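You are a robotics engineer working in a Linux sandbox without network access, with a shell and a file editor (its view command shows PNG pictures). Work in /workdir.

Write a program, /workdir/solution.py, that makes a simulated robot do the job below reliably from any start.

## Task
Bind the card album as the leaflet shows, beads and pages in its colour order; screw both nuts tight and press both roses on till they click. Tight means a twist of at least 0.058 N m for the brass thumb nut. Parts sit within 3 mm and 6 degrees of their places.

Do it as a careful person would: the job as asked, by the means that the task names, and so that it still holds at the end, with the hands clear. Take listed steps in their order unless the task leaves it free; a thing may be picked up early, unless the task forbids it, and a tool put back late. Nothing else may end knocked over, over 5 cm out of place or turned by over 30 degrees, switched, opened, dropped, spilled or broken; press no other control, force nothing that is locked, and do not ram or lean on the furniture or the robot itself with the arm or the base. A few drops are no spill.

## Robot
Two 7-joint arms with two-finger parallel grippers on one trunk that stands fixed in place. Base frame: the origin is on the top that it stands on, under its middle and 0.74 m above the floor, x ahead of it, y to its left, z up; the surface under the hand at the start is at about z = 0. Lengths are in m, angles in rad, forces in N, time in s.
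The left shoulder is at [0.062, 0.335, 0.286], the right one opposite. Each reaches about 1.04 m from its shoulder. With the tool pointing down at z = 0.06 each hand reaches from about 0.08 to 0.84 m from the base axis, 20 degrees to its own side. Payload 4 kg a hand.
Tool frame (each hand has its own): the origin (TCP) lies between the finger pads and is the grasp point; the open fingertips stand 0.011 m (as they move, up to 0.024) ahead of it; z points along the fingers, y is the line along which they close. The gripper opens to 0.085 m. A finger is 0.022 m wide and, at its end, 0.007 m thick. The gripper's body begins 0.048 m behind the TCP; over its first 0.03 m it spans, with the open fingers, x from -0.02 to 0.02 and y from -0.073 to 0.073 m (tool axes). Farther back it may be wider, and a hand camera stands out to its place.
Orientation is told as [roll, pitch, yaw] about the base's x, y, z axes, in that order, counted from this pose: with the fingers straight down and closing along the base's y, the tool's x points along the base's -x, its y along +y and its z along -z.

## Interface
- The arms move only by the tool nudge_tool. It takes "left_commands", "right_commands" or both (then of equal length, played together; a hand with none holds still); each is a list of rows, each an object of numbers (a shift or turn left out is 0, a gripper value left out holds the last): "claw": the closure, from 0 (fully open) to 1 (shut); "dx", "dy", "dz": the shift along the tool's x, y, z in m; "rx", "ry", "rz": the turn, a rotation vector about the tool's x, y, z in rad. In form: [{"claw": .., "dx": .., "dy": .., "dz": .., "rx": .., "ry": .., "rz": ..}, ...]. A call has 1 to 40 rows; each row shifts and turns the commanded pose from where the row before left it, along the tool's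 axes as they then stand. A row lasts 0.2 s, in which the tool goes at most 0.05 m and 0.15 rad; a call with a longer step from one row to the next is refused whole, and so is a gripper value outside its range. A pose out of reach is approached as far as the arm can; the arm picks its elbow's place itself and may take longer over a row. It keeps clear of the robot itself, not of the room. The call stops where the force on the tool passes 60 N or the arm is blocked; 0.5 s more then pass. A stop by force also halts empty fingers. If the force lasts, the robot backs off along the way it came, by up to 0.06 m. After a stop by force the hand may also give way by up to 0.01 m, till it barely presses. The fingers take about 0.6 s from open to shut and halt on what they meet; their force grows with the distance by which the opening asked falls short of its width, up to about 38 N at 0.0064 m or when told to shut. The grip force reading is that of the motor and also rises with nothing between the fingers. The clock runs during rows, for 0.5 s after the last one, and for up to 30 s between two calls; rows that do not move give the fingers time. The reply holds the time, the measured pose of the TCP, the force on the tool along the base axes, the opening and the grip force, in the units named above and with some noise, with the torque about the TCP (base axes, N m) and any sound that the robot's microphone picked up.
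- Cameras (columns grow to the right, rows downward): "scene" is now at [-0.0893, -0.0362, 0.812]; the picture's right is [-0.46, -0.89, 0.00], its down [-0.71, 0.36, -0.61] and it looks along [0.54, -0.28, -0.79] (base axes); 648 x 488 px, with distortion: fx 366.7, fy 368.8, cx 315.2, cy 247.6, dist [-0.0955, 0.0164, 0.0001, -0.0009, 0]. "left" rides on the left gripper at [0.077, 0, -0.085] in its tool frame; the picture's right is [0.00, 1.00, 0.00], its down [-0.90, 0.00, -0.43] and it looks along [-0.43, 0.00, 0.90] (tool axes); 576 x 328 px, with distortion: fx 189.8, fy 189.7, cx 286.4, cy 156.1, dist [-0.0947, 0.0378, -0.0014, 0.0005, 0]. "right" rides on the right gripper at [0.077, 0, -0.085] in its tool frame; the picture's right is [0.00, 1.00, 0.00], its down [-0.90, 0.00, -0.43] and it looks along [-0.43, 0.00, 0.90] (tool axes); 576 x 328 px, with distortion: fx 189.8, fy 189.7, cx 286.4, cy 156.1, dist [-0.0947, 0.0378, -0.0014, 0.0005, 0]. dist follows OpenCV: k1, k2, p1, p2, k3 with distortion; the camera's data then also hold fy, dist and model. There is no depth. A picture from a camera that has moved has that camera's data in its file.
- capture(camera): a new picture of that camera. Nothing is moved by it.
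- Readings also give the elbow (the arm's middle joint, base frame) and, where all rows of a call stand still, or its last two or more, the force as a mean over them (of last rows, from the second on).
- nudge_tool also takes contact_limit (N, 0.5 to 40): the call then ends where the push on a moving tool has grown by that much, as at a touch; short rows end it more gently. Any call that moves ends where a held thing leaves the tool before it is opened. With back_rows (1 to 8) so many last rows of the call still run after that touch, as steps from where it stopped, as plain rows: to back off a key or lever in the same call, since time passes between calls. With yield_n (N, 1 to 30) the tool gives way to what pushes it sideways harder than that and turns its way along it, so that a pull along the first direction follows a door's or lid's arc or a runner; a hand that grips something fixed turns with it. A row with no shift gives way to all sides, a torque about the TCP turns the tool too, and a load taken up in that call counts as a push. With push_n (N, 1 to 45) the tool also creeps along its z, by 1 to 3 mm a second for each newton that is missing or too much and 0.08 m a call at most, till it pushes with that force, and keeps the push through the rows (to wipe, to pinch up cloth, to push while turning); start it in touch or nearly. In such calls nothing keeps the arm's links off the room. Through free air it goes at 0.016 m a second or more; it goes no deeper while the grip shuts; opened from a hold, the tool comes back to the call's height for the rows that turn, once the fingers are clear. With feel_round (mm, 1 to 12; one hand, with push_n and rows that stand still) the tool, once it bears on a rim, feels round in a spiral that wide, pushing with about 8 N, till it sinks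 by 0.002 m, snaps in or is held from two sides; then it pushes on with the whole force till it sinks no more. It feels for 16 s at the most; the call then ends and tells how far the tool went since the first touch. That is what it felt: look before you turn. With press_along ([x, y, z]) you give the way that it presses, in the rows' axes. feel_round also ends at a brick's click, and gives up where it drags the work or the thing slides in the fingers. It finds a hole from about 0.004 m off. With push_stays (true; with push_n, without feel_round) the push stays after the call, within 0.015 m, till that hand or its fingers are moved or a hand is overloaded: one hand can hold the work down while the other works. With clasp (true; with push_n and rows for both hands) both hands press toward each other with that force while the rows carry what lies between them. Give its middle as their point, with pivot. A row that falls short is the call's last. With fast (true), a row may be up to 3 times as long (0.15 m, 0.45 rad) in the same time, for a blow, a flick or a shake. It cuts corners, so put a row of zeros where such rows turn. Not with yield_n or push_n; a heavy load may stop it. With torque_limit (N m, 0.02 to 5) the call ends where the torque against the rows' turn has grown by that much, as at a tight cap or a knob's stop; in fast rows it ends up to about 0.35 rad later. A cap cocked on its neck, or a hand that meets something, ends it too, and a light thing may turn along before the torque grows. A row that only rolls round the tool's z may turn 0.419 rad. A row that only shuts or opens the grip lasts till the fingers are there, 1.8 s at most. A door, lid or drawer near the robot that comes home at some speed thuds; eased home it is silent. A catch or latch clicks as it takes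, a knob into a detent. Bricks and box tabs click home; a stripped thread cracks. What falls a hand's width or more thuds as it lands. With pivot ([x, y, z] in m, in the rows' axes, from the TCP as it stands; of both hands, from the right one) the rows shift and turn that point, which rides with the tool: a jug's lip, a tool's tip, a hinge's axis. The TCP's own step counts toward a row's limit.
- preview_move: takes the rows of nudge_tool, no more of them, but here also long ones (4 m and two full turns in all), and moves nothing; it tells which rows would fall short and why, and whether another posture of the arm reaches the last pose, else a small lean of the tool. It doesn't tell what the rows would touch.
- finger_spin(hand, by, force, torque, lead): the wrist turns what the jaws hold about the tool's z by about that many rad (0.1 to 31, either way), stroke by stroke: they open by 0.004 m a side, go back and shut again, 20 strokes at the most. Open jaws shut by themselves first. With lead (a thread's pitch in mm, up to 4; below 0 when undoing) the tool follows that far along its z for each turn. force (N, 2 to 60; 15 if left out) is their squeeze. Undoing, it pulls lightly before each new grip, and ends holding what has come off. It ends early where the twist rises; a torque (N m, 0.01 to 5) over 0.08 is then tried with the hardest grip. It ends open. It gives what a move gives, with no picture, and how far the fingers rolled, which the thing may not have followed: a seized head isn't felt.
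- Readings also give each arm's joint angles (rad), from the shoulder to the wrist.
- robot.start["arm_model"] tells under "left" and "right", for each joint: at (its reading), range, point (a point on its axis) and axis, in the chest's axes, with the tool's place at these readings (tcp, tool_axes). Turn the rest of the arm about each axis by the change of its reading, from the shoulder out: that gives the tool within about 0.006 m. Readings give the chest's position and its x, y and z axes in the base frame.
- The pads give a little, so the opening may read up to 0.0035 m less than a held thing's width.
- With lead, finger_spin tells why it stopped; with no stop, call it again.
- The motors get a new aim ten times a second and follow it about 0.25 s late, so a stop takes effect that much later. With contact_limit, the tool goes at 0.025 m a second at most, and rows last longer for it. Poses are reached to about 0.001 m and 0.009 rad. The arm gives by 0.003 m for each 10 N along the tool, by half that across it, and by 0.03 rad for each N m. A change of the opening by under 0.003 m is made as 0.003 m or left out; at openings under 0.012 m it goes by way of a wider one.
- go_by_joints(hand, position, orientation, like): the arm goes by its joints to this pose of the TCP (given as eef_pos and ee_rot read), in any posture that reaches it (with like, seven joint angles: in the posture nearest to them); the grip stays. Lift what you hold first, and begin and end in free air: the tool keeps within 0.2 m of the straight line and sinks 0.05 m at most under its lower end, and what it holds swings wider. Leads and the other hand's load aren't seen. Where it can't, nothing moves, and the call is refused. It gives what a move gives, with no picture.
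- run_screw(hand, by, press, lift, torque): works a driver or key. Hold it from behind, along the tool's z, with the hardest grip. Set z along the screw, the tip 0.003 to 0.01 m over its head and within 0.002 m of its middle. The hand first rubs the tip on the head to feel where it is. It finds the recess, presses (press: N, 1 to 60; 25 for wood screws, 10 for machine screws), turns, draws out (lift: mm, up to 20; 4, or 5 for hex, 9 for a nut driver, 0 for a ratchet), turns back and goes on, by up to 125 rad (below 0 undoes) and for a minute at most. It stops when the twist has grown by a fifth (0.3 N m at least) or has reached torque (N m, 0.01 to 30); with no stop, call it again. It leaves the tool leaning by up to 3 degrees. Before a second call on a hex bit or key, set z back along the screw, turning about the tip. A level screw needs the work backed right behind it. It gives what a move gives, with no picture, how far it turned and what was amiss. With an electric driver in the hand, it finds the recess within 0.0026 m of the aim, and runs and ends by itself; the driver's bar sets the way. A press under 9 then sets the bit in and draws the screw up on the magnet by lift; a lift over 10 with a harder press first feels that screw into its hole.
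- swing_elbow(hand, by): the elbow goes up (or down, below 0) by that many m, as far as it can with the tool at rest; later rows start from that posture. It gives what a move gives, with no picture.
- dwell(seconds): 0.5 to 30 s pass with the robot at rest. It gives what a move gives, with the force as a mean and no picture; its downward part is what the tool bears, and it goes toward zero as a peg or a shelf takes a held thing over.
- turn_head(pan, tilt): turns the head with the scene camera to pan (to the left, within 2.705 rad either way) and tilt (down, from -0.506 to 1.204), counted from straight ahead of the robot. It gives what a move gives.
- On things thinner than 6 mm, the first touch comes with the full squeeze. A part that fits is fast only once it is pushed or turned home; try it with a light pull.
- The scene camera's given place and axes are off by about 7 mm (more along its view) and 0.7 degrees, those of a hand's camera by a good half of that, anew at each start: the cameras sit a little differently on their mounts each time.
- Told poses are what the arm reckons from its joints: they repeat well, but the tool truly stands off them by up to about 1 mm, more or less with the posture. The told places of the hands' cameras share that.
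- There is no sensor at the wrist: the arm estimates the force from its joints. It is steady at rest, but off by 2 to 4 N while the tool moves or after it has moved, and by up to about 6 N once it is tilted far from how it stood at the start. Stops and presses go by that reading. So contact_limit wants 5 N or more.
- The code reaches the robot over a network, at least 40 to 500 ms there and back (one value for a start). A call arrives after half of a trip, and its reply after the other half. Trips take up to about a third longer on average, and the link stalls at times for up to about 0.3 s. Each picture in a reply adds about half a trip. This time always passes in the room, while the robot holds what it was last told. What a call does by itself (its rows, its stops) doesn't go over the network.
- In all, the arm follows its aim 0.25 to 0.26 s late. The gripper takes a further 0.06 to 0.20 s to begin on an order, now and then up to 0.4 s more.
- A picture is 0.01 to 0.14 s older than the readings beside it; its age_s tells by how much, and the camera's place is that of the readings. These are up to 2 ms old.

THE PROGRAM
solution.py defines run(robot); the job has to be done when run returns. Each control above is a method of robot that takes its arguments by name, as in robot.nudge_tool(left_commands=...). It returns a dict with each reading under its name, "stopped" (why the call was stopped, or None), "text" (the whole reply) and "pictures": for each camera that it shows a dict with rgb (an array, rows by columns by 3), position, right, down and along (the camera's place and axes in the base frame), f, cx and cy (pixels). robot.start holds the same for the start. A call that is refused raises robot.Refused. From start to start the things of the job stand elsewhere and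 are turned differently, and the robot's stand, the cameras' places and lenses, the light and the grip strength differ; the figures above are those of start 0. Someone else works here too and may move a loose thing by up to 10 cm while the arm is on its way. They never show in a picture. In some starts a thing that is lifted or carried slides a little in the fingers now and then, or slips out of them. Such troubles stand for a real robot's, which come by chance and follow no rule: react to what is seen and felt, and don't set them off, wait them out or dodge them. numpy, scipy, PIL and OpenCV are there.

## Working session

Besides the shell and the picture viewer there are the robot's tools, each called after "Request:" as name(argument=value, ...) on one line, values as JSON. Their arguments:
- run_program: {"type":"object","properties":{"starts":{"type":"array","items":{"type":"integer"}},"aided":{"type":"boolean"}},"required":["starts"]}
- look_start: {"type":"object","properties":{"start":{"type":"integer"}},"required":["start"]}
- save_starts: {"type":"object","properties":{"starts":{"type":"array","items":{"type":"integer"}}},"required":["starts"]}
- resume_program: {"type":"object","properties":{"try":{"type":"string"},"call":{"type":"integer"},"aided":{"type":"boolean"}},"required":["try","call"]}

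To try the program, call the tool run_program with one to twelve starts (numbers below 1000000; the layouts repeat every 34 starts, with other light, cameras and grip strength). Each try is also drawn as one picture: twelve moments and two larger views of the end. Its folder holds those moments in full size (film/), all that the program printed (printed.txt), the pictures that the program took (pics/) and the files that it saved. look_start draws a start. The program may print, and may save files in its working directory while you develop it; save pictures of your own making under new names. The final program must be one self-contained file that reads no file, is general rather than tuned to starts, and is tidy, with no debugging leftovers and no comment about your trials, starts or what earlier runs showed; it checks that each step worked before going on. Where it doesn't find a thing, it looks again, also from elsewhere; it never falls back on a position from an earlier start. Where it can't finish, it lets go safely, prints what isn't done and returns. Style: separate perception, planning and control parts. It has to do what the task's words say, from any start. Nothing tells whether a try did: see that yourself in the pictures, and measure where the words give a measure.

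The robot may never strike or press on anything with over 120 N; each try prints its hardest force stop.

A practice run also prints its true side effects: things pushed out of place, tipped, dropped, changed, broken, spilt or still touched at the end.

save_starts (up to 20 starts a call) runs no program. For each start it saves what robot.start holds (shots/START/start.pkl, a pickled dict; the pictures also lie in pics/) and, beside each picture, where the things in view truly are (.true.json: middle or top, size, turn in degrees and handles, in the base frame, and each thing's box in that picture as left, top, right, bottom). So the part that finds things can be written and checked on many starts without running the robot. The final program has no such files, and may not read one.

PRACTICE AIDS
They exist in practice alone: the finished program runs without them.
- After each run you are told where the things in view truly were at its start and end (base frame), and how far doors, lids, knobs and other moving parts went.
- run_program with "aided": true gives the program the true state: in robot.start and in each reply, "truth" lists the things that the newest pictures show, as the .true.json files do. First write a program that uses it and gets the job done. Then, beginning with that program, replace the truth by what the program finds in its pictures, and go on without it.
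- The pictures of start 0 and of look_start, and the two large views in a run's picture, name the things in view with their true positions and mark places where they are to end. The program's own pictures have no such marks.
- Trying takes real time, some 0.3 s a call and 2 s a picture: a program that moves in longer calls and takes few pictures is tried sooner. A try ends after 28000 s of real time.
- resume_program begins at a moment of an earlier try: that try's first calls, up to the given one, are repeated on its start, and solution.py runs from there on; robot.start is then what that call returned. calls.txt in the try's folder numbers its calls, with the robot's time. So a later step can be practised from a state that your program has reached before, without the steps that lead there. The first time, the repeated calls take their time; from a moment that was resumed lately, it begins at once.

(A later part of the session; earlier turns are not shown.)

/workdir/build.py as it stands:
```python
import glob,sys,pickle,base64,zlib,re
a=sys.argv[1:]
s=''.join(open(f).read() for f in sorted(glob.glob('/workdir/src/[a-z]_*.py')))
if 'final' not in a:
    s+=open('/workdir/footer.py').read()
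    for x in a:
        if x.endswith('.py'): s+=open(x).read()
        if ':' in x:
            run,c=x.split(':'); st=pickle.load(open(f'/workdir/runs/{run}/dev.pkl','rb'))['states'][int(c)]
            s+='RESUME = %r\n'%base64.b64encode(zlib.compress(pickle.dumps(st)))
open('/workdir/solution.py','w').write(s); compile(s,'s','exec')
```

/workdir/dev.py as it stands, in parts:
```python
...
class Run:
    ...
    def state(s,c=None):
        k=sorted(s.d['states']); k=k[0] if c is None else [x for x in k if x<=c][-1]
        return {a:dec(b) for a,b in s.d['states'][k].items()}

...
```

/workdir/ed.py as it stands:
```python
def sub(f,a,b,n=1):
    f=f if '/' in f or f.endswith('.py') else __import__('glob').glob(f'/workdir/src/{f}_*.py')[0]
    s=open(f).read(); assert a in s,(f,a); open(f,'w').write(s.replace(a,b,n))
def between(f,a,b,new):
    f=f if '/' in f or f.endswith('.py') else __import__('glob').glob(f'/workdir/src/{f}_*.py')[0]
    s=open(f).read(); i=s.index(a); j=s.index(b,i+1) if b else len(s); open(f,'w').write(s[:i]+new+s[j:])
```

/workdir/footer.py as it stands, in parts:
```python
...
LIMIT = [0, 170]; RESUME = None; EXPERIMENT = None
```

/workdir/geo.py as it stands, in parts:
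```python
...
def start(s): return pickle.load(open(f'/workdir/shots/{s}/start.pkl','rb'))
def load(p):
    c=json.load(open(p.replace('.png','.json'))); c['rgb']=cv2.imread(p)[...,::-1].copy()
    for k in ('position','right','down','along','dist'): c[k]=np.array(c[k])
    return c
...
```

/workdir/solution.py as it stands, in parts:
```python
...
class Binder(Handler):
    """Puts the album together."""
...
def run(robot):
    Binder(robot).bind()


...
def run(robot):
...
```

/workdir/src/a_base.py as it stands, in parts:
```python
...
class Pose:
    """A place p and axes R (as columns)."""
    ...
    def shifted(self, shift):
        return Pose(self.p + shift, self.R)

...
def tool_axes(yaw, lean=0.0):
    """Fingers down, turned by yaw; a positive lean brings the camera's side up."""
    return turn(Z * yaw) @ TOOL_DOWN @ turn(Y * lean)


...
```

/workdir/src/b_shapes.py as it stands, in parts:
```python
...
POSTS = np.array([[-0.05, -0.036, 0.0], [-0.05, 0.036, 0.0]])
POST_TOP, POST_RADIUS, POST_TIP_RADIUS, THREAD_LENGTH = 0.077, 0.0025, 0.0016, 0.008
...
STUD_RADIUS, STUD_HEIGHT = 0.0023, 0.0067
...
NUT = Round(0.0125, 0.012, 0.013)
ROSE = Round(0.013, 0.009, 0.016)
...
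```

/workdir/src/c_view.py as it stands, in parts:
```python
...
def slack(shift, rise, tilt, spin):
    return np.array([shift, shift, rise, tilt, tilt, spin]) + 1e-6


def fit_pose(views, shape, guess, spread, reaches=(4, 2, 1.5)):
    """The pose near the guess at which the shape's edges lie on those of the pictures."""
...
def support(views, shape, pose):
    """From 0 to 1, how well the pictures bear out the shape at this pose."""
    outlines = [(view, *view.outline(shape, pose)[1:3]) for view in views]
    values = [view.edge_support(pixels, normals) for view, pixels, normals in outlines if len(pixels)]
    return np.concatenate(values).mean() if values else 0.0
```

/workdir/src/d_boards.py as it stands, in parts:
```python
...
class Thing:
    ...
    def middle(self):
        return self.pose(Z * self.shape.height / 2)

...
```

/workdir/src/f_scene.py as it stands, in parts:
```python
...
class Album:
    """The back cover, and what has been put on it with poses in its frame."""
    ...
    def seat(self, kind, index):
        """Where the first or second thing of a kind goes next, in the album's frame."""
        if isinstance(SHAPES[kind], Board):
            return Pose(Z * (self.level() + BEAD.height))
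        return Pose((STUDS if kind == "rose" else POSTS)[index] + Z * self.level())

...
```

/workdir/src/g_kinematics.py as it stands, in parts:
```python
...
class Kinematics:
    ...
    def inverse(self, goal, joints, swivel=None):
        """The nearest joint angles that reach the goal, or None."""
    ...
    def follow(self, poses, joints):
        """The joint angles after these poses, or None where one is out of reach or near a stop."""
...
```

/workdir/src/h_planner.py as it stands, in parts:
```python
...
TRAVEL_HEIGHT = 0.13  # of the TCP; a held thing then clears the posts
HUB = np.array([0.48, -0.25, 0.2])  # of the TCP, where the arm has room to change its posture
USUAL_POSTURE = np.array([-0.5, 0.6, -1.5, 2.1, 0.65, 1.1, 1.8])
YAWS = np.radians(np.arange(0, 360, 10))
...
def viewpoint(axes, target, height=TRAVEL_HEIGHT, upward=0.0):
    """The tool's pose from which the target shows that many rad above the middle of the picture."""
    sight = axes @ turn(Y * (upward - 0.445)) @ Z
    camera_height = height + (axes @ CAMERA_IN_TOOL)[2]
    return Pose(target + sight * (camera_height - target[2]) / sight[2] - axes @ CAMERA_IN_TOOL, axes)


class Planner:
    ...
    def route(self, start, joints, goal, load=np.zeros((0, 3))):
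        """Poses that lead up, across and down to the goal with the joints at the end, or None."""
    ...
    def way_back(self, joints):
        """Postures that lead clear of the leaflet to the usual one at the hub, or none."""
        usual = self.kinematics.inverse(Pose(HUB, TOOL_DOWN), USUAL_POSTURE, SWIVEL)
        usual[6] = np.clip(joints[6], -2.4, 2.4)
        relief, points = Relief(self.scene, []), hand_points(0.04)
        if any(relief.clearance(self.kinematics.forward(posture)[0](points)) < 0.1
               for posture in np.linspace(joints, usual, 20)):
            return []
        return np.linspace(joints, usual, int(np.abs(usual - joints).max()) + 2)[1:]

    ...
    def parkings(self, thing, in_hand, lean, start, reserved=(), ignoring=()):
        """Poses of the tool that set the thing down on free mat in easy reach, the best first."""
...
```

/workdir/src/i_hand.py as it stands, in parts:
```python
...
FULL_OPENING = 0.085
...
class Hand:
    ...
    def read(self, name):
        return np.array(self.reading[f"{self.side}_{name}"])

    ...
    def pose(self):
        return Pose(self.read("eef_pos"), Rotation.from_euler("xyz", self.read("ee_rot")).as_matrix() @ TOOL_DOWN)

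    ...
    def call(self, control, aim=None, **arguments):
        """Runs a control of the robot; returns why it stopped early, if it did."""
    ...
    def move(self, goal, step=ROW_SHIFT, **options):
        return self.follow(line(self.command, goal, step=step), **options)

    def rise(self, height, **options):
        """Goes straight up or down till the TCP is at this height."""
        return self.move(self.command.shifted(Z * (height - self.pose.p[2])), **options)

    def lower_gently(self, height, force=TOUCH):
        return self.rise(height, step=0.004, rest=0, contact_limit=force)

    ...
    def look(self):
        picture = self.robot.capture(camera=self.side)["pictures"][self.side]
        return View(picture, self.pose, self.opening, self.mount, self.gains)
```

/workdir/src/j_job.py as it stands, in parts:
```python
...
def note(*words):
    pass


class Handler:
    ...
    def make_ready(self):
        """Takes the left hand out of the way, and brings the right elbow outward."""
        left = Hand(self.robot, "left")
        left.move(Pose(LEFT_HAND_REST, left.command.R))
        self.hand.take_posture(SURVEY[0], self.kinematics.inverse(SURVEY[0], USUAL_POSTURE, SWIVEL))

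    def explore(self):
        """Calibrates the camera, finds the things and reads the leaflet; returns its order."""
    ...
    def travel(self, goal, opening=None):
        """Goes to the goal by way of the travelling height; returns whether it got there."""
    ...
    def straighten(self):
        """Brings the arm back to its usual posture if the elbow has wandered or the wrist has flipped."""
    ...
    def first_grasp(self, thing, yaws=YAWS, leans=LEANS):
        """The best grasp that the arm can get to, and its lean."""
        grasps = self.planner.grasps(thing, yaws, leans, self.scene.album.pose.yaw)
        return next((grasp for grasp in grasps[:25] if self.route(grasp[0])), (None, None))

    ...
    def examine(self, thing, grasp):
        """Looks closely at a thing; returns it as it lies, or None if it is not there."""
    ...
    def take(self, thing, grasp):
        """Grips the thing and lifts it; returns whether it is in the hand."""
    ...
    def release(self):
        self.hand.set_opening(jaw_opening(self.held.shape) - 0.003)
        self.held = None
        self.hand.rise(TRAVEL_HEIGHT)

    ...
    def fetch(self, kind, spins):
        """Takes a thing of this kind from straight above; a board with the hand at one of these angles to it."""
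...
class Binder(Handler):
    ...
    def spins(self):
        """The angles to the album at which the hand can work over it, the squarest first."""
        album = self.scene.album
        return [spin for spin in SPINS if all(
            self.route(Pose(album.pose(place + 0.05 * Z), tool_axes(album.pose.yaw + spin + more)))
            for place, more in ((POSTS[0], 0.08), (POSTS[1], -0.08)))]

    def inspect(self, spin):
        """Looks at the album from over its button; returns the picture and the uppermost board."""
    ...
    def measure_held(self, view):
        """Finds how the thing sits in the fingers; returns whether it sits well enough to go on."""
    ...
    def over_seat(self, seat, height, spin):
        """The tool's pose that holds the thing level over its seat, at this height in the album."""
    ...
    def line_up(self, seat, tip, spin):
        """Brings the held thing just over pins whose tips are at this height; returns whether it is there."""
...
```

```bash
cd /workdir; cat > e1.py <<'E'
from ed import *
sub('h','[0.48, -0.25, 0.2]','[0.48, -0.25, 0.28]')
sub('h','(points)) < 0.1\n','(points)) < 0.08\n')
E
python e1.py; cat > exp6.py <<'E'
LIMIT[1]=900
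def _extra(h): return {a:b for a,b in h.reading.items() if a not in ('pictures','arm_model','truth','text','t','head pan, tilt') and not a.startswith(('left','right_','chest'))}
def _txt(h): return [t for t in h.reading['text'].split('\n') if not t.startswith(('left','right','chest','head','t:'))]
def _setup(b):
    b.make_ready(); b.explore(); b.straighten(); b.inspect(b.spins()[0])
def _rose(b,mode):
    h=b.hand; sc=b.scene; cov=[t for t in sc.loose if t.kind=='front cover'][0]; sc.loose.remove(cov); sc.loose.append(Thing('back cover',sc.album.pose))
    al=sc.album=Album(cov.pose,[Thing('front cover',Pose(np.zeros(3)))])
    for idx in (0,1):
        spin=b.spins()[0]; b.fetch('rose',[spin]); seat=al.seat('rose',idx); tip=seat.p[2]+STUD_HEIGHT
        b.line_up(seat,tip,spin); g=b.over_seat(seat,tip,spin); c=h.command
        def dz(): return np.round((h.pose.p-g.p)@al.pose.R*1e3,1).tolist()
        if idx==0:
            for d in ((0,0),(1,0),(-1,0),(0,1),(0,-1),(2,0),(-2,0),(0,2),(0,-2),(3.5,0)):
                h.move(c.shifted(al.pose.R@np.array([*d,0])*1e-3)); st=h.lower_gently(g.p[2]-.008,5); note('TOUCH',d,dz(),bool(st),h.read('wrist_force'),_txt(h)[1:]); h.rise(c.p[2])
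            b.line_up(seat,tip,spin); h.lower_gently(g.p[2]-.008,5)
            for f in (6,12,18,25,32,40):
                st=h.follow([],rest=8,push_n=f); note('PUSH',f,dz(),h.read('wrist_force'),_txt(h))
            b.measure_held(h.look())
        else:
            h.move(c.shifted(al.pose.R@np.array([1.5,1.5,0])*1e-3*mode)); h.lower_gently(g.p[2]-.008,5); note('TOUCH',dz())
            st=h.follow([],rest=10,push_n=35,feel_round=4); note('FEEL',dz(),h.read('wrist_force'),_txt(h),_extra(h))
        h.rise(h.pose.p[2]+.001); b.release(); al.fitted.append(Thing('rose',seat)); v=h.look(); p=fit_pose([v],ROSE,al.pose@seat,slack(.001,.002,0,0)); note('rose at',(al.pose.inverse()@p).p*1e3-seat.p*1e3,support([v],ROSE,p))
def _nut(b,torque,force):
    h=b.hand; al=b.scene.album; spin=b.spins()[0]; b.fetch('nut',[spin]); seat=Pose(POSTS[0]+Z*.068); b.line_up(seat,POST_TOP,spin); z0=b.over_seat(seat,POST_TOP,spin).p[2]
    h.lower_gently(z0-.009,5); note('nut touch',(h.pose.p[2]-z0)*1e3)
    for by in (31,15,15):
        st=h.call('finger_spin',hand='right',by=by,force=force,torque=torque,lead=1.0); note('SPIN',(h.pose.p[2]-z0)*1e3,h.read('ee_rot'),_txt(h),_extra(h)); v=h.look()
        p=fit_pose([v],NUT,v.tool@b.held.pose,slack(.002,.003,0,0),(4,3,2,1.5)); note('  nut z',p.p*1e3)
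        if st or h.reading['fingers rolled']<by-.2: break
    b.release(); b.inspect(spin)
def _flip(b):
    h=b.hand
    for lean,yaw in ((-.52,0),(-.52,-2),(-.52,-4.5)):
        h.move(Pose(np.array([.72,-.2,.15]),tool_axes(yaw,lean)))
    h.move(Pose(np.array([.6,-.2,.15]),tool_axes(0.))); note('joints',h.joints); b.straighten()
    rows=[dict(dx=-.2),dict(dx=-.3),dict(dx=-.2),dict(rz=3.)]; r=b.robot.preview_move(right_commands=rows); note('PREVIEW',{a:c for a,c in r.items() if a!='truth'})
    for kind in ('nut','rose'):
        t=min([t for t in b.scene.loose if t.kind==kind],key=lambda t:np.linalg.norm(t.middle[:2]-[.55,-.25])); t=b.examine(t,b.first_grasp(t)[0]); g,lean=b.first_grasp(t,YAWS,[-.52])
        if g and b.take(t,g):
            held=b.held; pk=next(p for p in b.planner.parkings(held,held.pose,1.01,h.command) if b.route(p)); b.travel(pk.shifted(.014*Z)); h.lower_gently(pk.p[2]-.001); b.release(); m=Thing(kind,pk@held.pose).middle
            for yaw in (0,-1.57,3.14):
                if b.travel(viewpoint(tool_axes(yaw),m),FULL_OPENING): h.look(); note('RIM',kind,m)
def EXPERIMENT(b):
    _setup(b); x=b.robot.start['right_eef_pos']; k=PLAN[min(PLAN,key=lambda q:np.linalg.norm(np.array(q)-x))]; k(b)
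E
python - <<'E'
import pickle,glob
for s in (1,5,6,8,9,13,15,17):
    d=pickle.load(open(f'/workdir/shots/{s}/start.pkl','rb')); print(s,d['right_eef_pos'])
E
```

```text
1 [0.5264, -0.4499, 0.2682]
5 [0.4732, -0.3555, 0.2828]
6 [0.4432, -0.3147, 0.3128]
8 [0.4461, -0.3101, 0.3068]
9 [0.4747, -0.465, 0.3525]
13 [0.4243, -0.3965, 0.3305]
15 [0.2996, -0.7286, 0.2712]
17 [0.501, -0.3394, 0.2623]
```

```bash
cd /workdir; cat >> exp6.py <<'E'
PLAN={(0.5264,-0.4499,0.2682):lambda b:_rose(b,1),(0.4732,-0.3555,0.2828):lambda b:_rose(b,0),(0.4432,-0.3147,0.3128):lambda b:_nut(b,.07,15),(0.4461,-0.3101,0.3068):lambda b:_nut(b,.09,8),(0.4747,-0.465,0.3525):_flip,(0.4243,-0.3965,0.3305):lambda b:_rose(b,-1)}
E
python build.py exp6.py; python - <<'E'
import ast,sys
src=open('/workdir/solution.py').read()
import subprocess
print(subprocess.run('python -m pyflakes /workdir/solution.py',shell=True,capture_output=True,text=True))
E
cat > t6.py <<'E'
from dev import *
class Rob:
    Refused=Exception
    def __init__(s,r,start):
        s.r=r; s.start=start; s.i=0; s.last=start
    def __getattr__(s,n):
        def f(**k):
            if n=='capture':
                w=s.r.d['views'][s.i]; s.i+=1; R=w['told'][1]
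                return dict(pictures=dict(right=dict(rgb=cv2.imdecode(w['png'],1),f=w['focal'][0],fy=w['focal'][1],cx=w['middle'][0],cy=w['middle'][1],dist=w['dist'],position=w['told'][0],right=R[:,0],down=R[:,1],along=R[:,2])))
            c=s.r.d['views'][s.i]['call']; return [l[3] for l in s.r.log if l[0]<c and 'right_eef_pos' in l[3]][-1]
        return f
def explored(name):
    r=Run(name); st=pickle.load(open('/workdir/shots/0/start.pkl','rb')); b=Binder(Rob(r,st)); b.kinematics=r.state()['kin']; order=b.explore(); b.run=r; return b,order
if __name__=='__main__':
  for s in (202,207):
    b,o=explored(f'014_start{s}'); print([(t.kind,t.pose.p.round(4),round(t.pose.tilt,3)) for t in b.scene.loose if isinstance(t.shape,Board)]); print([(t.kind,t.pose.p.round(3)) for t in b.scene.loose if isinstance(t.shape,Round)])
E
python t6.py; cp t6.py replay.py
```

```text
CompletedProcess(args='python -m pyflakes /workdir/solution.py', returncode=1, stdout='', stderr='
python3.13: No module named pyflakes\n')
[('green page', array([ 0.8718, -0.1265,  0.006 ]), np.float64(0.0)), ('yellow page', array([ 0.2854, -0.1159,  0.0058]), np.float64(0.002)), ('blue page', array([ 0.2655, -0.2996,  0.0061]), np.float64(0.002)), ('purple page', array([ 0.9047, -0.2994,  0.0059]), np.float64(0.001)), ('front cover', array([ 0.5601, -0.3107,  0.0059]), np.float64(0.0))]
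[('rose', array([ 0.404, -0.264,  0.006])), ('white bead', array([ 0.4  , -0.172,  0.006])), ('pink bead', array([ 0.44 , -0.221,  0.006])), ('pink bead', array([ 0.473, -0.06 ,  0.006])), ('pink bead', array([ 0.528, -0.048,  0.006])), ('rose', array([ 0.724, -0.28 ,  0.006])), ('nut', array([ 0.705, -0.068,  0.006])), ('pink bead', array([ 0.674, -0.199,  0.006])), ('pink bead', array([ 0.73 , -0.217,  0.006])), ('white bead', array([ 0.676, -0.348,  0.006])), ('white bead', array([ 0.747, -0.357,  0.006])), ('nut', array([ 0.574, -0.034,  0.006])), ('pink bead', array([ 0.457, -0.273,  0.006])), ('white bead', array([ 0.443, -0.337,  0.006]))]
[('yellow page', array([ 0.3351, -0.1152,  0.0057]), np.float64(0.002)), ('green page', array([ 0.8542, -0.122 ,  0.006 ]), np.float64(0.001)), ('blue page', array([ 0.2611, -0.2773,  0.0058]), np.float64(0.002)), ('purple page', array([ 0.8802, -0.3023,  0.0062]), np.float64(0.001)), ('front cover', array([ 0.6157, -0.3333,  0.006 ]), np.float64(0.001))]
[('pink bead', array([ 0.433, -0.332,  0.006])), ('white bead', array([ 0.367, -0.371,  0.006])), ('pink bead', array([ 0.442, -0.088,  0.006])), ('pink bead', array([ 0.521, -0.056,  0.006])), ('nut', array([0.86 , 0.068, 0.   ])), ('nut', array([ 0.703, -0.09 ,  0.006])), ('rose', array([ 0.73 , -0.362,  0.006])), ('pink bead', array([ 0.725, -0.165,  0.006])), ('pink bead', array([ 0.717, -0.212,  0.006])), ('white bead', array([ 0.748, -0.298,  0.006])), ('rose', array([ 0.446, -0.266,  0.006])), ('pink bead', array([ 0.493, -0.249,  0.006])), ('white bead', array([ 0.48 , -0.331,  0.006])), ('white bead', array([ 0.472, -0.201,  0.006]))]
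```

Request:
run_program(starts=[1,5,6,8,9,13], aided=true)

```text
start 1: the program ran to its end; ended at 174 s after 92 calls; force stops 0; side effects: none; picture: runs/015_start1/film.png
truly, at the start (base frame, m): album back cover middle [0.56, -0.15, 0.044], turned 0.0 degrees; spacer bead middle [0.525, -0.048, 0.011], turned -25.0 degrees; spacer bead middle [0.667, -0.346, 0.011], turned -180.0 degrees; album page middle [0.89, -0.06, 0.012], turned -33.0 degrees; spacer bead middle [0.69, -0.388, 0.008], turned -83.0 degrees; spacer bead middle [0.397, -0.385, 0.009], turned -131.0 degrees; album page middle [0.294, -0.298, 0.012], turned 172.0 degrees; spacer bead middle [0.458, -0.076, 0.011], turned -65.0 degrees; spacer bead middle [0.742, -0.33, 0.011], turned -169.0 degrees; album page middle [0.285, -0.115, 0.012], turned 1.0 degrees; spacer bead middle [0.408, -0.25, 0.011], turned -161.0 degrees; spacer bead middle [0.446, -0.252, 0.011], turned -114.0 degrees; album page middle [0.902, -0.281, 0.012], turned 179.0 degrees; spacer bead middle [0.423, -0.344, 0.011], turned -75.0 degrees; spacer bead middle [0.452, -0.39, 0.005], turned 56.0 degrees; album front cover middle [0.56, -0.31, 0.013], turned 1.0 degrees
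truly, at the end (base frame, m): album back cover middle [0.56, -0.15, 0.044], turned 0.0 degrees; spacer bead middle [0.525, -0.048, 0.011], turned -25.0 degrees; spacer bead middle [0.667, -0.346, 0.011], turned -180.0 degrees; album page middle [0.89, -0.06, 0.012], turned -33.0 degrees; spacer bead middle [0.69, -0.388, 0.008], turned -83.0 degrees; spacer bead middle [0.397, -0.385, 0.009], turned -131.0 degrees; album page middle [0.294, -0.298, 0.012], turned 172.0 degrees; spacer bead middle [0.458, -0.076, 0.011], turned -65.0 degrees; spacer bead middle [0.742, -0.33, 0.011], turned -169.0 degrees; album page middle [0.285, -0.115, 0.012], turned 1.0 degrees; spacer bead middle [0.408, -0.25, 0.011], turned -161.0 degrees; spacer bead middle [0.446, -0.252, 0.011], turned -114.0 degrees; album page middle [0.902, -0.281, 0.012], turned 179.0 degrees; spacer bead middle [0.423, -0.344, 0.011], turned -75.0 degrees; spacer bead middle [0.452, -0.39, 0.005], turned 56.0 degrees; album front cover middle [0.552, -0.302, 0.013], turned 0.0 degrees

start 5: the program ran to its end; ended at 229 s after 118 calls; force stops 0; side effects: none; picture: runs/015_start5/film.png
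truly, at the start (base frame, m): album back cover middle [0.56, -0.15, 0.044], turned 0.0 degrees; spacer bead middle [0.4, -0.069, 0.011], turned 173.0 degrees; spacer bead middle [0.707, -0.166, 0.011], turned -8.0 degrees; album page middle [0.863, -0.101, 0.012], turned -149.0 degrees; spacer bead middle [0.699, -0.23, 0.011], turned 83.0 degrees; spacer bead middle [0.46, -0.281, 0.011], turned -82.0 degrees; album page middle [0.299, -0.326, 0.012], turned -34.0 degrees; spacer bead middle [0.445, -0.107, 0.011], turned -13.0 degrees; spacer bead middle [0.651, -0.197, 0.011], turned 148.0 degrees; album page middle [0.285, -0.115, 0.012], turned 1.0 degrees; spacer bead middle [0.671, -0.313, 0.011], turned 153.0 degrees; spacer bead middle [0.688, -0.271, 0.011], turned -60.0 degrees; album page middle [0.835, -0.275, 0.012], turned -2.0 degrees; spacer bead middle [0.454, -0.223, 0.011], turned -160.0 degrees; spacer bead middle [0.411, -0.385, 0.009], turned 93.0 degrees; album front cover middle [0.56, -0.31, 0.013], turned 1.0 degrees
truly, at the end (base frame, m): album back cover middle [0.56, -0.15, 0.044], turned 0.0 degrees; spacer bead middle [0.4, -0.069, 0.011], turned 173.0 degrees; spacer bead middle [0.707, -0.166, 0.011], turned -8.0 degrees; album page middle [0.863, -0.101, 0.012], turned -149.0 degrees; spacer bead middle [0.699, -0.23, 0.011], turned 83.0 degrees; spacer bead middle [0.46, -0.281, 0.011], turned -82.0 degrees; album page middle [0.299, -0.326, 0.012], turned -34.0 degrees; spacer bead middle [0.445, -0.107, 0.011], turned -13.0 degrees; spacer bead middle [0.651, -0.197, 0.011], turned 148.0 degrees; album page middle [0.285, -0.115, 0.012], turned 1.0 degrees; spacer bead middle [0.671, -0.313, 0.011], turned 153.0 degrees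; spacer bead middle [0.688, -0.271, 0.011], turned -60.0 degrees; album page middle [0.835, -0.275, 0.012], turned -2.0 degrees; spacer bead middle [0.454, -0.223, 0.011], turned -160.0 degrees; spacer bead middle [0.411, -0.385, 0.009], turned 93.0 degrees; album front cover middle [0.575, -0.309, 0.013], turned 1.0 degrees
e GaveUp(f"no {kind} could be taken")
<run_path>.GaveUp: no rose could be taken

start 6: the program ran to its end; ended at 141 s after 41 calls; force stops 0; side effects: none; picture: runs/015_start6/film.png
truly, at the start (base frame, m): album back cover middle [0.56, -0.15, 0.044], turned 0.0 degrees; spacer bead middle [0.649, -0.096, 0.011], turned -122.0 degrees; spacer bead middle [0.8, -0.375, 0.011], turned 144.0 degrees; album page middle [0.887, -0.062, 0.012], turned 117.0 degrees; spacer bead middle [0.748, -0.291, 0.011], turned 161.0 degrees; spacer bead middle [0.4, -0.318, 0.011], turned -3.0 degrees; album page middle [0.232, -0.277, 0.012], turned -37.0 degrees; spacer bead middle [0.704, -0.011, 0.005], turned -89.0 degrees; spacer bead middle [0.747, -0.252, 0.011], turned 65.0 degrees; album page middle [0.287, -0.087, 0.012], turned 157.0 degrees; spacer bead middle [0.389, -0.247, 0.011], turned -56.0 degrees; spacer bead middle [0.652, -0.193, 0.011], turned -38.0 degrees; album page middle [0.835, -0.241, 0.012], turned -91.0 degrees; spacer bead middle [0.628, -0.345, 0.011], turned 49.0 degrees; spacer bead middle [0.428, -0.204, 0.011], turned -6.0 degrees; album front cover middle [0.505, -0.326, 0.013], turned -173.0 degrees
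truly, at the end (base frame, m): album back cover middle [0.572, -0.194, 0.044], turned -42.0 degrees; spacer bead middle [0.649, -0.096, 0.011], turned -122.0 degrees; spacer bead middle [0.8, -0.375, 0.011], turned 144.0 degrees; album page middle [0.887, -0.062, 0.012], turned 117.0 degrees; spacer bead middle [0.748, -0.291, 0.011], turned 161.0 degrees; spacer bead middle [0.4, -0.318, 0.011], turned -3.0 degrees; album page middle [0.232, -0.277, 0.012], turned -37.0 degrees; spacer bead middle [0.704, -0.011, 0.005], turned -89.0 degrees; spacer bead middle [0.747, -0.252, 0.011], turned 65.0 degrees; album page middle [0.287, -0.087, 0.012], turned 157.0 degrees; spacer bead middle [0.389, -0.247, 0.011], turned -56.0 degrees; spacer bead middle [0.658, -0.204, 0.011], turned -20.0 degrees; album page middle [0.835, -0.241, 0.012], turned -91.0 degrees; spacer bead middle [0.628, -0.345, 0.011], turned 49.0 degrees; spacer bead middle [0.428, -0.204, 0.011], turned -6.0 degrees; album front cover middle [0.503, -0.329, 0.013], turned -174.0 degrees

start 8: the program ran to its end; ended at 136 s after 40 calls; force stops 0; side effects: none; picture: runs/015_start8/film.png
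truly, at the start (base frame, m): album back cover middle [0.56, -0.15, 0.044], turned 0.0 degrees; spacer bead middle [0.58, -0.048, 0.011], turned 170.0 degrees; spacer bead middle [0.647, -0.361, 0.011], turned 162.0 degrees; album page middle [0.9, -0.054, 0.012], turned -87.0 degrees; spacer bead middle [0.463, -0.217, 0.011], turned 164.0 degrees; spacer bead middle [0.378, -0.335, 0.011], turned -6.0 degrees; album page middle [0.198, -0.314, 0.011], turned -86.0 degrees; spacer bead middle [0.662, -0.06, 0.011], turned -84.0 degrees; spacer bead middle [0.452, -0.283, 0.011], turned -67.0 degrees; album page middle [0.285, -0.115, 0.012], turned 1.0 degrees; spacer bead middle [0.24, -0.027, 0.011], turned 66.0 degrees; spacer bead middle [0.412, -0.25, 0.011], turned 81.0 degrees; album page middle [0.879, -0.22, 0.012], turned -136.0 degrees; spacer bead middle [0.293, -0.371, 0.011], turned -26.0 degrees; spacer bead middle [0.716, -0.206, 0.011], turned -117.0 degrees; album front cover middle [0.556, -0.292, 0.013], turned -97.0 degrees
truly, at the end (base frame, m): album back cover middle [0.564, -0.159, 0.044], turned -9.0 degrees; spacer bead middle [0.58, -0.048, 0.011], turned 170.0 degrees; spacer bead middle [0.647, -0.361, 0.011], turned 162.0 degrees; album page middle [0.9, -0.054, 0.012], turned -87.0 degrees; spacer bead middle [0.463, -0.217, 0.011], turned 164.0 degrees; spacer bead middle [0.378, -0.335, 0.011], turned -6.0 degrees; album page middle [0.198, -0.314, 0.011], turned -86.0 degrees; spacer bead middle [0.662, -0.06, 0.011], turned -84.0 degrees; spacer bead middle [0.452, -0.283, 0.011], turned -67.0 degrees; album page middle [0.285, -0.115, 0.012], turned 1.0 degrees; spacer bead middle [0.24, -0.027, 0.011], turned 66.0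 degrees; spacer bead middle [0.412, -0.25, 0.011], turned 81.0 degrees; album page middle [0.879, -0.22, 0.012], turned -136.0 degrees; spacer bead middle [0.293, -0.371, 0.011], turned -26.0 degrees; spacer bead middle [0.716, -0.206, 0.011], turned -117.0 degrees; album front cover middle [0.556, -0.292, 0.013], turned -97.0 degrees

start 9: the program ran to its end; ended at 152 s after 61 calls; force stops 0; side effects: none; picture: runs/015_start9/film.png
truly, at the start (base frame, m): album back cover middle [0.56, -0.15, 0.044], turned 0.0 degrees; spacer bead middle [0.423, -0.015, 0.009], turned -93.0 degrees; spacer bead middle [0.696, -0.371, 0.011], turned 160.0 degrees; album page middle [0.839, -0.091, 0.012], turned -82.0 degrees; spacer bead middle [0.703, -0.191, 0.011], turned 95.0 degrees; spacer bead middle [0.423, -0.338, 0.011], turned -117.0 degrees; album page middle [0.203, -0.278, 0.012], turned -110.0 degrees; spacer bead middle [0.402, -0.079, 0.011], turned 126.0 degrees; spacer bead middle [0.716, -0.27, 0.011], turned -160.0 degrees; album page middle [0.285, -0.115, 0.012], turned 1.0 degrees; spacer bead middle [0.388, -0.21, 0.011], turned 34.0 degrees; spacer bead middle [0.651, -0.203, 0.011], turned 86.0 degrees; album page middle [0.85, -0.25, 0.012], turned 103.0 degrees; spacer bead middle [0.652, -0.27, 0.011], turned -139.0 degrees; spacer bead middle [0.384, -0.334, 0.011], turned -144.0 degrees; album front cover middle [0.56, -0.31, 0.013], turned 1.0 degrees
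truly, at the end (base frame, m): album back cover middle [0.561, -0.148, 0.044], turned 0.0 degrees; spacer bead middle [0.423, -0.015, 0.009], turned -93.0 degrees; spacer bead middle [0.696, -0.371, 0.011], turned 160.0 degrees; album page middle [0.839, -0.091, 0.012], turned -82.0 degrees; spacer bead middle [0.423, -0.338, 0.011], turned -117.0 degrees; album page middle [0.203, -0.278, 0.012], turned -110.0 degrees; spacer bead middle [0.402, -0.079, 0.011], turned 126.0 degrees; spacer bead middle [0.716, -0.27, 0.011], turned -160.0 degrees; album page middle [0.285, -0.115, 0.012], turned 1.0 degrees; spacer bead middle [0.388, -0.21, 0.011], turned 34.0 degrees; spacer bead middle [0.651, -0.203, 0.011], turned 86.0 degrees; album page middle [0.85, -0.25, 0.012], turned 103.0 degrees; spacer bead middle [0.652, -0.27, 0.011], turned -139.0 degrees; spacer bead middle [0.384, -0.334, 0.011], turned -144.0 degrees; album front cover middle [0.56, -0.31, 0.013], turned 1.0 degrees; brass thumb nut middle [0.434, -0.149, 0.018], turned 75.0 degrees

start 13: the program ran to its end; ended at 202 s after 119 calls; force stops 0; side effects: none; picture: runs/015_start13/film.png
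truly, at the start (base frame, m): album back cover middle [0.56, -0.15, 0.044], turned 0.0 degrees; spacer bead middle [0.441, -0.026, 0.011], turned -58.0 degrees; spacer bead middle [0.452, -0.279, 0.011], turned 109.0 degrees; album page middle [0.9, -0.068, 0.012], turned 97.0 degrees; spacer bead middle [0.734, -0.359, 0.011], turned -88.0 degrees; spacer bead middle [0.376, -0.233, 0.011], turned 24.0 degrees; album page middle [0.21, -0.296, 0.012], turned 41.0 degrees; spacer bead middle [0.674, -0.05, 0.011], turned -76.0 degrees; spacer bead middle [0.795, -0.376, 0.011], turned -36.0 degrees; album page middle [0.285, -0.115, 0.012], turned 1.0 degrees; spacer bead middle [0.44, -0.16, 0.011], turned 0.0 degrees; spacer bead middle [0.408, -0.276, 0.011], turned 1.0 degrees; album page middle [0.847, -0.252, 0.012], turned -1.0 degrees; spacer bead middle [0.39, -0.16, 0.011], turned 0.0 degrees; spacer bead middle [0.341, -0.218, 0.011], turned 14.0 degrees; album front cover middle [0.56, -0.31, 0.013], turned 1.0 degrees
truly, at the end (base frame, m): album back cover middle [0.56, -0.15, 0.044], turned 0.0 degrees; spacer bead middle [0.441, -0.026, 0.011], turned -58.0 degrees; spacer bead middle [0.452, -0.279, 0.011], turned 109.0 degrees; album page middle [0.9, -0.068, 0.012], turned 97.0 degrees; spacer bead middle [0.734, -0.359, 0.011], turned -88.0 degrees; spacer bead middle [0.376, -0.233, 0.011], turned 24.0 degrees; album page middle [0.21, -0.296, 0.012], turned 41.0 degrees; spacer bead middle [0.674, -0.05, 0.011], turned -76.0 degrees; spacer bead middle [0.795, -0.376, 0.011], turned -36.0 degrees; album page middle [0.285, -0.115, 0.012], turned 1.0 degrees; spacer bead middle [0.44, -0.16, 0.011], turned 0.0 degrees; spacer bead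 middle [0.408, -0.276, 0.011], turned 1.0 degrees; album page middle [0.847, -0.252, 0.012], turned -1.0 degrees; spacer bead middle [0.39, -0.16, 0.011], turned 0.0 degrees; spacer bead middle [0.341, -0.218, 0.011], turned 14.0 degrees; album front cover middle [0.56, -0.311, 0.013], turned 1.0 degrees
e GaveUp(f"no {kind} could be taken")
<run_path>.GaveUp: no rose could be taken
```

```bash
cd /workdir; for s in 6 8 9; do echo == $s; grep -E '^c[0-9]' runs/015_start$s/notes.txt | grep -v "stop:" | cut -c1-600; done; for s in 1; do echo == $s; grep -E '^c[0-9]' runs/015_start$s/notes.txt | grep -v "stop:" | cut -c1-420; done
```

```text
== 6
c18 p7 t36 leaflet 0.480 ['pink bead', 'green page', 'white bead', 'blue page', 'pink bead', 'yellow page', 'white bead', 'purple page', 'pink bead']
c18 p7 t36 straighten [-0.79  1.64 -1.67  1.62  0.66  0.87  1.09] 1.698
c20 p7 t44 straightened [-0.54  0.57 -1.2   1.55  0.54  1.39  0.71] 0.661
c22 p8 t47 album [ 0.2619 -0.0713  0.    ] -0.981 [-0.2106 -0.1662 -0.3547] 0.006 0.771
c24 p9 t49 examined nut [ 0.6215 -0.0416  0.006 ] 0.000 0.855
c26 p10 t52 hover [ 0.2772  0.4387 -0.0223] 0.772 1.000
c28 p10 t56 gripped 0.025 [-0.4   0.   25.47] [-0.4  -0.16 25.47]
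c31 p11 t59 held [-0.1262 -0.17    0.012 ] [-0.  0. -0.] 0.540
c31 p11 t59 posts 0.672 [ 0.45 -0.04  0.34 -0.04]
c32 p11 t60 lined up [0.6452 0.117  0.6165] [ 0.      0.     -0.1511]
c33 p11 t61 nut touch -1.383
c34 p11 t126 SPIN -3.483 [ 0.002 -0.007  0.874] ['fingers rolled: 17.977', 'strokes: 6'] {'stopped': None, 'fingers rolled': 17.977, 'strokes': 6}
c35 p12 t126   nut z [ 510.46 -186.99   76.7 ]
c39 p13 t137 album [ 11.19 -43.64   0.  ] -736.669 [ 0.2753 -0.2212 -0.7548] 0.005 0.366
c41 p14 t141 album [0.1678 0.1071 0.    ] -1.714 [-0.1543 -0.243  -0.0764] 0.007 0.426
c41 p14 t141 end; cpu 14.836
== 8
c18 p7 t35 leaflet 0.467 ['pink bead', 'green page', 'white bead', 'blue page', 'pink bead', 'yellow page', 'white bead', 'purple page', 'pink bead']
c18 p7 t35 straighten [-0.79  1.64 -1.67  1.62  0.66  0.88  1.08] 1.704
c20 p7 t43 straightened [-0.55  0.58 -1.21  1.55  0.54  1.39  0.71] 0.665
c22 p8 t47 album [0.5164 0.4855 0.    ] -0.828 [-0.1678 -0.2495 -0.1135] 0.010 0.771
c24 p9 t48 examined nut [ 0.4932 -0.03    0.006 ] 0.000 0.809
c26 p10 t50 hover [-0.05  1.32 -0.01] 0.650 1.000
c28 p10 t54 gripped 0.024 [-0.6  -0.   25.91] [-0.6   0.18 25.91]
c31 p11 t57 held [0.2904 0.2484 0.3188] [0. 0. 0.] 0.481
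c31 p11 t57 posts 0.647 [-0.24 -0.64 -0.42 -0.64]
c32 p11 t58 lined up [ 0.4973 -0.4973 -0.3285] [-0.   1.  -1.5]
c33 p11 t60 nut touch -3.829
c34 p11 t123 SPIN -5.429 [-0.002 -0.002  0.868] ['fingers rolled: 17.977', 'strokes: 6'] {'stopped': None, 'fingers rolled': 17.977, 'strokes': 6}
c35 p12 t123   nut z [ 508.48 -185.99   76.76]
c40 p13 t136 album [ 4.11 -8.41  0.  ] -158.371 [ 0.1869 -0.1048 -0.2833] 0.005 0.452
c40 p13 t136 end; cpu 15.640
== 9
c18 p7 t51 leaflet 0.386 ['pink bead', 'green page', 'white bead', 'blue page', 'pink bead', 'yellow page', 'white bead', 'purple page', 'pink bead']
c18 p7 t51 straighten [-0.79  1.64 -1.67  1.61  0.66  0.88  1.09] 1.700
c20 p7 t60 straightened [-0.55  0.58 -1.21  1.55  0.55  1.39  0.72] 0.665
c22 p8 t64 album [0.171  0.4742 0.    ] 1.181 [-0.2933 -0.2632  0.1714] 0.002 0.792
c26 p8 t77 joints [-0.31  1.15 -1.41  1.3   1.11  1.54  2.19]
c27 p8 t77 PREVIEW {'stopped': None, 'text': 'right hand would fall short: row 1, 2, 3, 4 (row 1: joint 4 at its end (1 is at the shoulder); short by 0.037 m and 0.0 rad; no clear posture reaches the last pose from here)', 'right hand would fall short': 'row 1, 2, 3, 4 (row 1: joint 4 at its end (1 is at the shoulder); short by 0.037 m and 0.0 rad; no clear posture reaches the last pose from here)', 'pictures': {}}
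c29 p9 t80 examined nut [ 0.4448 -0.1493  0.006 ] 0.000 0.876
c31 p10 t83 hover [0.3794 0.6112 0.0427] 0.675 1.000
c33 p10 t87 gripped 0.025 [12.39 -0.   27.12] [12.39 -0.13 27.12]
c35 p10 t94 fell short [ 7.02  1.24 -6.05] [-0.0061 -0.045   0.0027] [-0.27  1.55 -1.27  1.02  0.55  1.8   2.06] [-0.26  1.59 -1.26  0.98  0.54  1.84  2.09]
c40 p11 t103 RIM nut [ 0.428  -0.1495  0.0254]
c42 p12 t107 RIM nut [ 0.428  -0.1495  0.0254]
c44 p13 t112 RIM nut [ 0.428  -0.1495  0.0254]
c46 p14 t119 examined rose [ 0.4567 -0.2657  0.006 ] 0.000 0.928
c48 p15 t123 hover [-1.82  1.18 -0.02] 0.559 1.000
c50 p15 t128 gripped 0.027 [11.23  0.   26.58] [11.23 -0.65 26.58]
c57 p16 t142 RIM rose [ 0.416  -0.2455  0.0247]
c59 p17 t146 RIM rose [ 0.416  -0.2455  0.0247]
c61 p18 t151 RIM rose [ 0.416  -0.2455  0.0247]
c61 p18 t151 end; cpu 17.343
== 1
c18 p7 t47 leaflet 0.345 ['pink bead', 'green page', 'white bead', 'blue page', 'pink bead', 'yellow page', 'white bead', 'purple page', 'pink bead']
c18 p7 t47 straighten [-0.79  1.64 -1.67  1.62  0.66  0.87  1.09] 1.699
c20 p7 t56 straightened [-0.55  0.58 -1.21  1.55  0.54  1.39  0.71] 0.665
c22 p8 t60 album [0.357  0.4491 0.    ] 2.242 [-0.3176 -0.3537  0.4013] 0.005 0.780
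c24 p9 t62 examined rose [ 0.6639 -0.2846  0.006 ] 0.000 0.936
c26 p10 t64 hover [ 0.301  -0.8316 -0.0055] 0.688 1.000
c28 p10 t68 gripped 0.027 [-0.07  0.   25.49] [-0.07 -0.04 25.49]
c31 p11 t72 held [-0.2857  0.3214 -0.1709] [ 0.  0. -0.] 0.600
c31 p11 t72 posts 0.879 [0.13 0.95 0.13 0.95]
c32 p11 t73 lined up [ 0.5726 -0.4081 -0.6127] [ 2.    0.03 -3.74]
c34 p11 t75 TOUCH (0, 0) [0.3, 0.3, -8.2] False [ 1.8 -0.6  0.9] []
c37 p11 t79 TOUCH (1, 0) [1.8, 0.1, -5.1] True [-1.1  1.1  0.9] []
c40 p11 t83 TOUCH (-1, 0) [-0.2, 0.1, -5.3] True [ 1.  -0.1  0.4] []
c43 p11 t87 TOUCH (0, 1) [-0.3, -0.1, -7.9] False [-0.2 -0.6  1.3] []
c46 p11 t91 TOUCH (0, -1) [-0.3, -0.7, -5.0] True [ 0.  -0.1  2.1] []
c49 p11 t95 TOUCH (2, 0) [2.6, -0.6, -4.4] True [1.6 0.  1.4] []
c52 p11 t98 TOUCH (-2, 0) [-2.4, 0.1, -8.1] False [-0.5 -2.4  1.1] []
c55 p11 t102 TOUCH (0, 2) [0.4, 2.2, -4.3] True [ 0.3 -1.7  1.7] []
c58 p11 t106 TOUCH (0, -2) [0.8, -2.5, -4.3] True [ 1.4 -0.9  2.2] []
c61 p11 t110 TOUCH (3.5, 0) [3.6, 0.1, -4.5] True [ 1.3 -0.1  2.3] []
c64 p12 t113 held [-0.0971 -0.1153 -0.2088] [-0.  0. -0.] 0.593
c64 p12 t113 posts 0.122 [0. 0. 0. 0.]
c66 p12 t117 PUSH 6 [13.2, 0.1, -8.3] [-1.4 -1.9  7. ] []
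c67 p12 t120 PUSH 12 [13.3, 0.2, -8.5] [-3.2 -2.2 12.6] []
c68 p12 t122 PUSH 18 [13.3, -0.1, -8.6] [-5.  -2.4 18.2] []
c69 p12 t124 PUSH 25 [13.4, -0.1, -8.7] [-4.8 -2.1 24.9] []
c70 p12 t127 PUSH 32 [13.5, -0.0, -8.8] [-7.3 -2.5 32.4] []
c71 p12 t129 PUSH 40 [13.7, -0.0, -8.8] [-9.6 -3.  39.8] []
c72 p13 t129 held [ 0.0332 -0.0734  0.1555] [0. 0. 0.] 0.541
c76 p14 t135 rose at [ 0.1174 -0.2633  0.0668] 0.047
c78 p15 t137 examined rose [ 0.4207 -0.2954  0.006 ] 0.000 0.938
c80 p16 t140 hover [0.3917 0.774  0.0053] 0.747 1.000
c82 p16 t144 gripped 0.027 [ 0.16  0.   24.68] [ 0.16  0.13 24.68]
c85 p17 t148 held [-0.0928 -0.1521  0.0304] [-0.  0. -0.] 0.415
c85 p17 t148 posts 0.120 [0. 0. 0. 0.]
c87 p17 t152 TOUCH [14.6, 0.5, -6.0]
c88 p17 t169 FEEL [14.6, 1.3, -6.6] [0.3 0.5 7.9] ['the right tool went since the first touch: [0.0001, 0.0008, -0.0004]'] {'stopped': None, "right joints allow a turn about the tool's z of": [6.283, -0.698], 'the right tool went since the first touch': [0.0001, 0.0008, -0.0004]}
c92 p18 t173 rose at [ 0.5034 -0.6095  0.6777] 0.111
c92 p18 t173 end; cpu 15.930
```

```bash
cd /workdir; for s in 5 13; do echo == $s; grep -E '^c[0-9]' runs/015_start$s/notes.txt | grep -v "stop:" | cut -c1-150; done
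```

```text
== 5
c18 p7 t49 leaflet 0.429 ['pink bead', 'green page', 'white bead', 'blue page', 'pink bead', 'yellow page', 'white bead', 'purple page', 'pink bead']
c18 p7 t49 straighten [-0.79  1.64 -1.67  1.62  0.66  0.87  1.09] 1.699
c20 p7 t58 straightened [-0.55  0.58 -1.2   1.54  0.54  1.4   0.71] 0.666
c22 p8 t62 album [0.2748 0.1478 0.    ] 0.697 [ 0.0109 -0.2287  0.0417] 0.009 0.758
c24 p9 t65 examined rose [ 0.4199 -0.2951  0.006 ] 0.000 0.934
c26 p10 t67 hover [-0.7532  0.4155 -0.0045] 0.753 1.000
c28 p10 t71 gripped 0.027 [-0.29  0.   25.19] [-0.29  0.4  25.19]
c31 p11 t75 held [0.1379 0.0252 0.008 ] [ 0.  0. -0.] 0.546
c31 p11 t75 posts 0.822 [0.53 1.06 0.44 1.06]
c32 p11 t77 lined up [ 0.1768 -0.4675  0.5464] [-2.96 -2.05 -1.66]
c34 p11 t79 TOUCH (0, 0) [-0.1, -0.1, -2.2] True [-0.7  1.1 -1.8] []
c37 p11 t83 TOUCH (1, 0) [0.7, -0.3, -2.5] True [0.5 0.5 1.8] []
c40 p11 t87 TOUCH (-1, 0) [-0.8, 0.5, -5.0] True [-1.1 -0.5  0.5] []
c43 p11 t91 TOUCH (0, 1) [-0.0, 0.3, -2.2] True [-2.8  1.6  0.3] []
c46 p11 t94 TOUCH (0, -1) [0.5, -1.1, -1.5] True [-1.4  1.5 -0.4] []
c49 p11 t98 TOUCH (2, 0) [1.7, -0.7, -1.0] True [-1.6  2.3  0.7] []
c52 p11 t102 TOUCH (-2, 0) [-1.4, 0.0, -5.9] True [-0.1  0.4 -0.2] ["stopped in row 3 (right hand): the force on the tool changed by as much as was as
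c55 p11 t106 TOUCH (0, 2) [0.3, 1.4, -5.8] True [0.4 1.4 1.8] []
c58 p11 t110 TOUCH (0, -2) [-0.4, -2.7, -5.8] True [ 0.1 -0.2  1.4] []
c61 p11 t114 TOUCH (3.5, 0) [3.6, 0.3, -6.0] True [-1.   1.5  1. ] []
c64 p12 t117 held [-0.1319 -0.178  -0.1779] [0. 0. 0.] 0.556
c64 p12 t117 posts 0.080 [0. 0. 0. 0.]
c66 p12 t122 PUSH 6 [13.3, 0.3, -6.2] [-1.6  1.   5.5] []
c67 p12 t124 PUSH 12 [13.5, 0.3, -6.3] [-3.6  0.6 11.6] []
c68 p12 t127 PUSH 18 [13.7, 0.8, -6.0] [-3.1  0.6 18.2] []
c69 p12 t129 PUSH 25 [14.0, 0.9, -6.1] [-5.8  0.2 25.8] []
c70 p12 t132 PUSH 32 [14.5, 0.7, -6.2] [-7.1  0.  31.3] []
c71 p12 t134 PUSH 40 [15.2, 0.6, -7.0] [-7.8 -0.5 38.7] []
c72 p13 t134 held [-0.2061  0.108  -0.0302] [0. 0. 0.] 0.511
c76 p14 t140 rose at [0.4269 0.6117 0.5358] 0.049
c76 p14 t140 search
c90 p21 t167 search
c104 p28 t198 search
c118 p35 t229 Traceback (most recent call last):
c118 p35 t229 end; cpu 42.119
== 13
c18 p7 t44 leaflet 0.483 ['pink bead', 'green page', 'white bead', 'blue page', 'pink bead', 'yellow page', 'white bead', 'purple page', 'pink bead']
c18 p7 t44 straighten [-0.79  1.64 -1.67  1.62  0.66  0.87  1.09] 1.700
c20 p7 t52 straightened [-0.55  0.58 -1.2   1.55  0.55  1.39  0.72] 0.664
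c22 p8 t55 album [0.1905 0.041  0.    ] 0.766 [-0.1952 -0.0291  0.2087] 0.002 0.794
c24 p9 t58 examined rose [ 0.4095 -0.3707  0.0061] 0.000 0.954
c26 p10 t60 hover [ 0.0341 -0.0576  0.0024] 0.774 1.000
c28 p10 t63 gripped 0.027 [ 0.34 -0.   25.42] [ 0.34 -0.62 25.42]
c31 p11 t66 held [-0.3451  0.4239 -0.1133] [0. 0. 0.] 0.652
c31 p11 t66 posts 0.823 [0.63 0.72 0.51 0.72]
c32 p11 t68 lined up [ 0.2116 -0.2548  0.1273] [-1.04  1.98 -2.7 ]
c34 p11 t70 TOUCH (0, 0) [-0.1, -0.1, -2.7] True [0.8 1.1 2.4] []
c37 p11 t73 TOUCH (1, 0) [1.2, -0.5, -1.2] True [-0.4  1.   2.6] []
c40 p11 t76 TOUCH (-1, 0) [-0.8, 0.4, -5.2] True [-2.6  0.9  1.7] []
c43 p11 t79 TOUCH (0, 1) [-0.2, 0.6, -1.8] True [-0.2  0.8  1.1] []
c46 p11 t82 TOUCH (0, -1) [0.4, -0.9, -0.9] True [-0.3  2.1  0.5] []
c49 p11 t86 TOUCH (2, 0) [1.7, -0.5, -1.3] True [-1.   0.2  0.3] []
c52 p11 t89 TOUCH (-2, 0) [-1.9, -0.1, -4.8] True [-1.5 -0.4  0.9] []
c55 p11 t92 TOUCH (0, 2) [0.2, 2.1, -1.2] True [0.1 0.9 1.3] []
c58 p11 t95 TOUCH (0, -2) [0.1, -2.4, -1.4] True [-0.9  1.1  2.5] []
c61 p11 t98 TOUCH (3.5, 0) [3.5, 0.3, -1.2] True [0.  2.5 2. ] []
c64 p12 t101 held [-0.2758 -0.1418 -0.0485] [-0.  0. -0.] 0.649
c64 p12 t101 posts 0.767 [-1.11  0.07 -0.86  0.07]
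c65 p12 t102 lined up [ 0.5945 -0.3834 -0.3247] [ 2.    0.03 -4.27]
c67 p12 t106 PUSH 6 [-1.1, 0.3, -5.3] [-1.1  1.4  6. ] []
c68 p12 t108 PUSH 12 [-1.0, 0.2, -6.7] [-2.5  1.8 11.9] ['heard: snap']
c69 p12 t110 PUSH 18 [-0.7, 0.1, -6.8] [-4.4  1.6 17.8] []
c70 p12 t113 PUSH 25 [-0.1, 0.2, -8.4] [-4.5  1.8 24.9] []
c71 p12 t115 PUSH 32 [0.3, 0.3, -8.5] [-6.4  1.6 30.8] []
c72 p12 t117 PUSH 40 [0.7, 0.4, -8.8] [-7.5  0.9 39.9] []
c73 p13 t117 held [0.2875 0.2612 0.2434] [-0. -0. -0.] 0.627
c77 p14 t122 rose at [-0.76 -0.55  2.92] 0.958
c77 p14 t122 search
c91 p21 t147 search
c105 p28 t174 search
c119 p35 t202 Traceback (most recent call last):
c119 p35 t202 end; cpu 39.174
```

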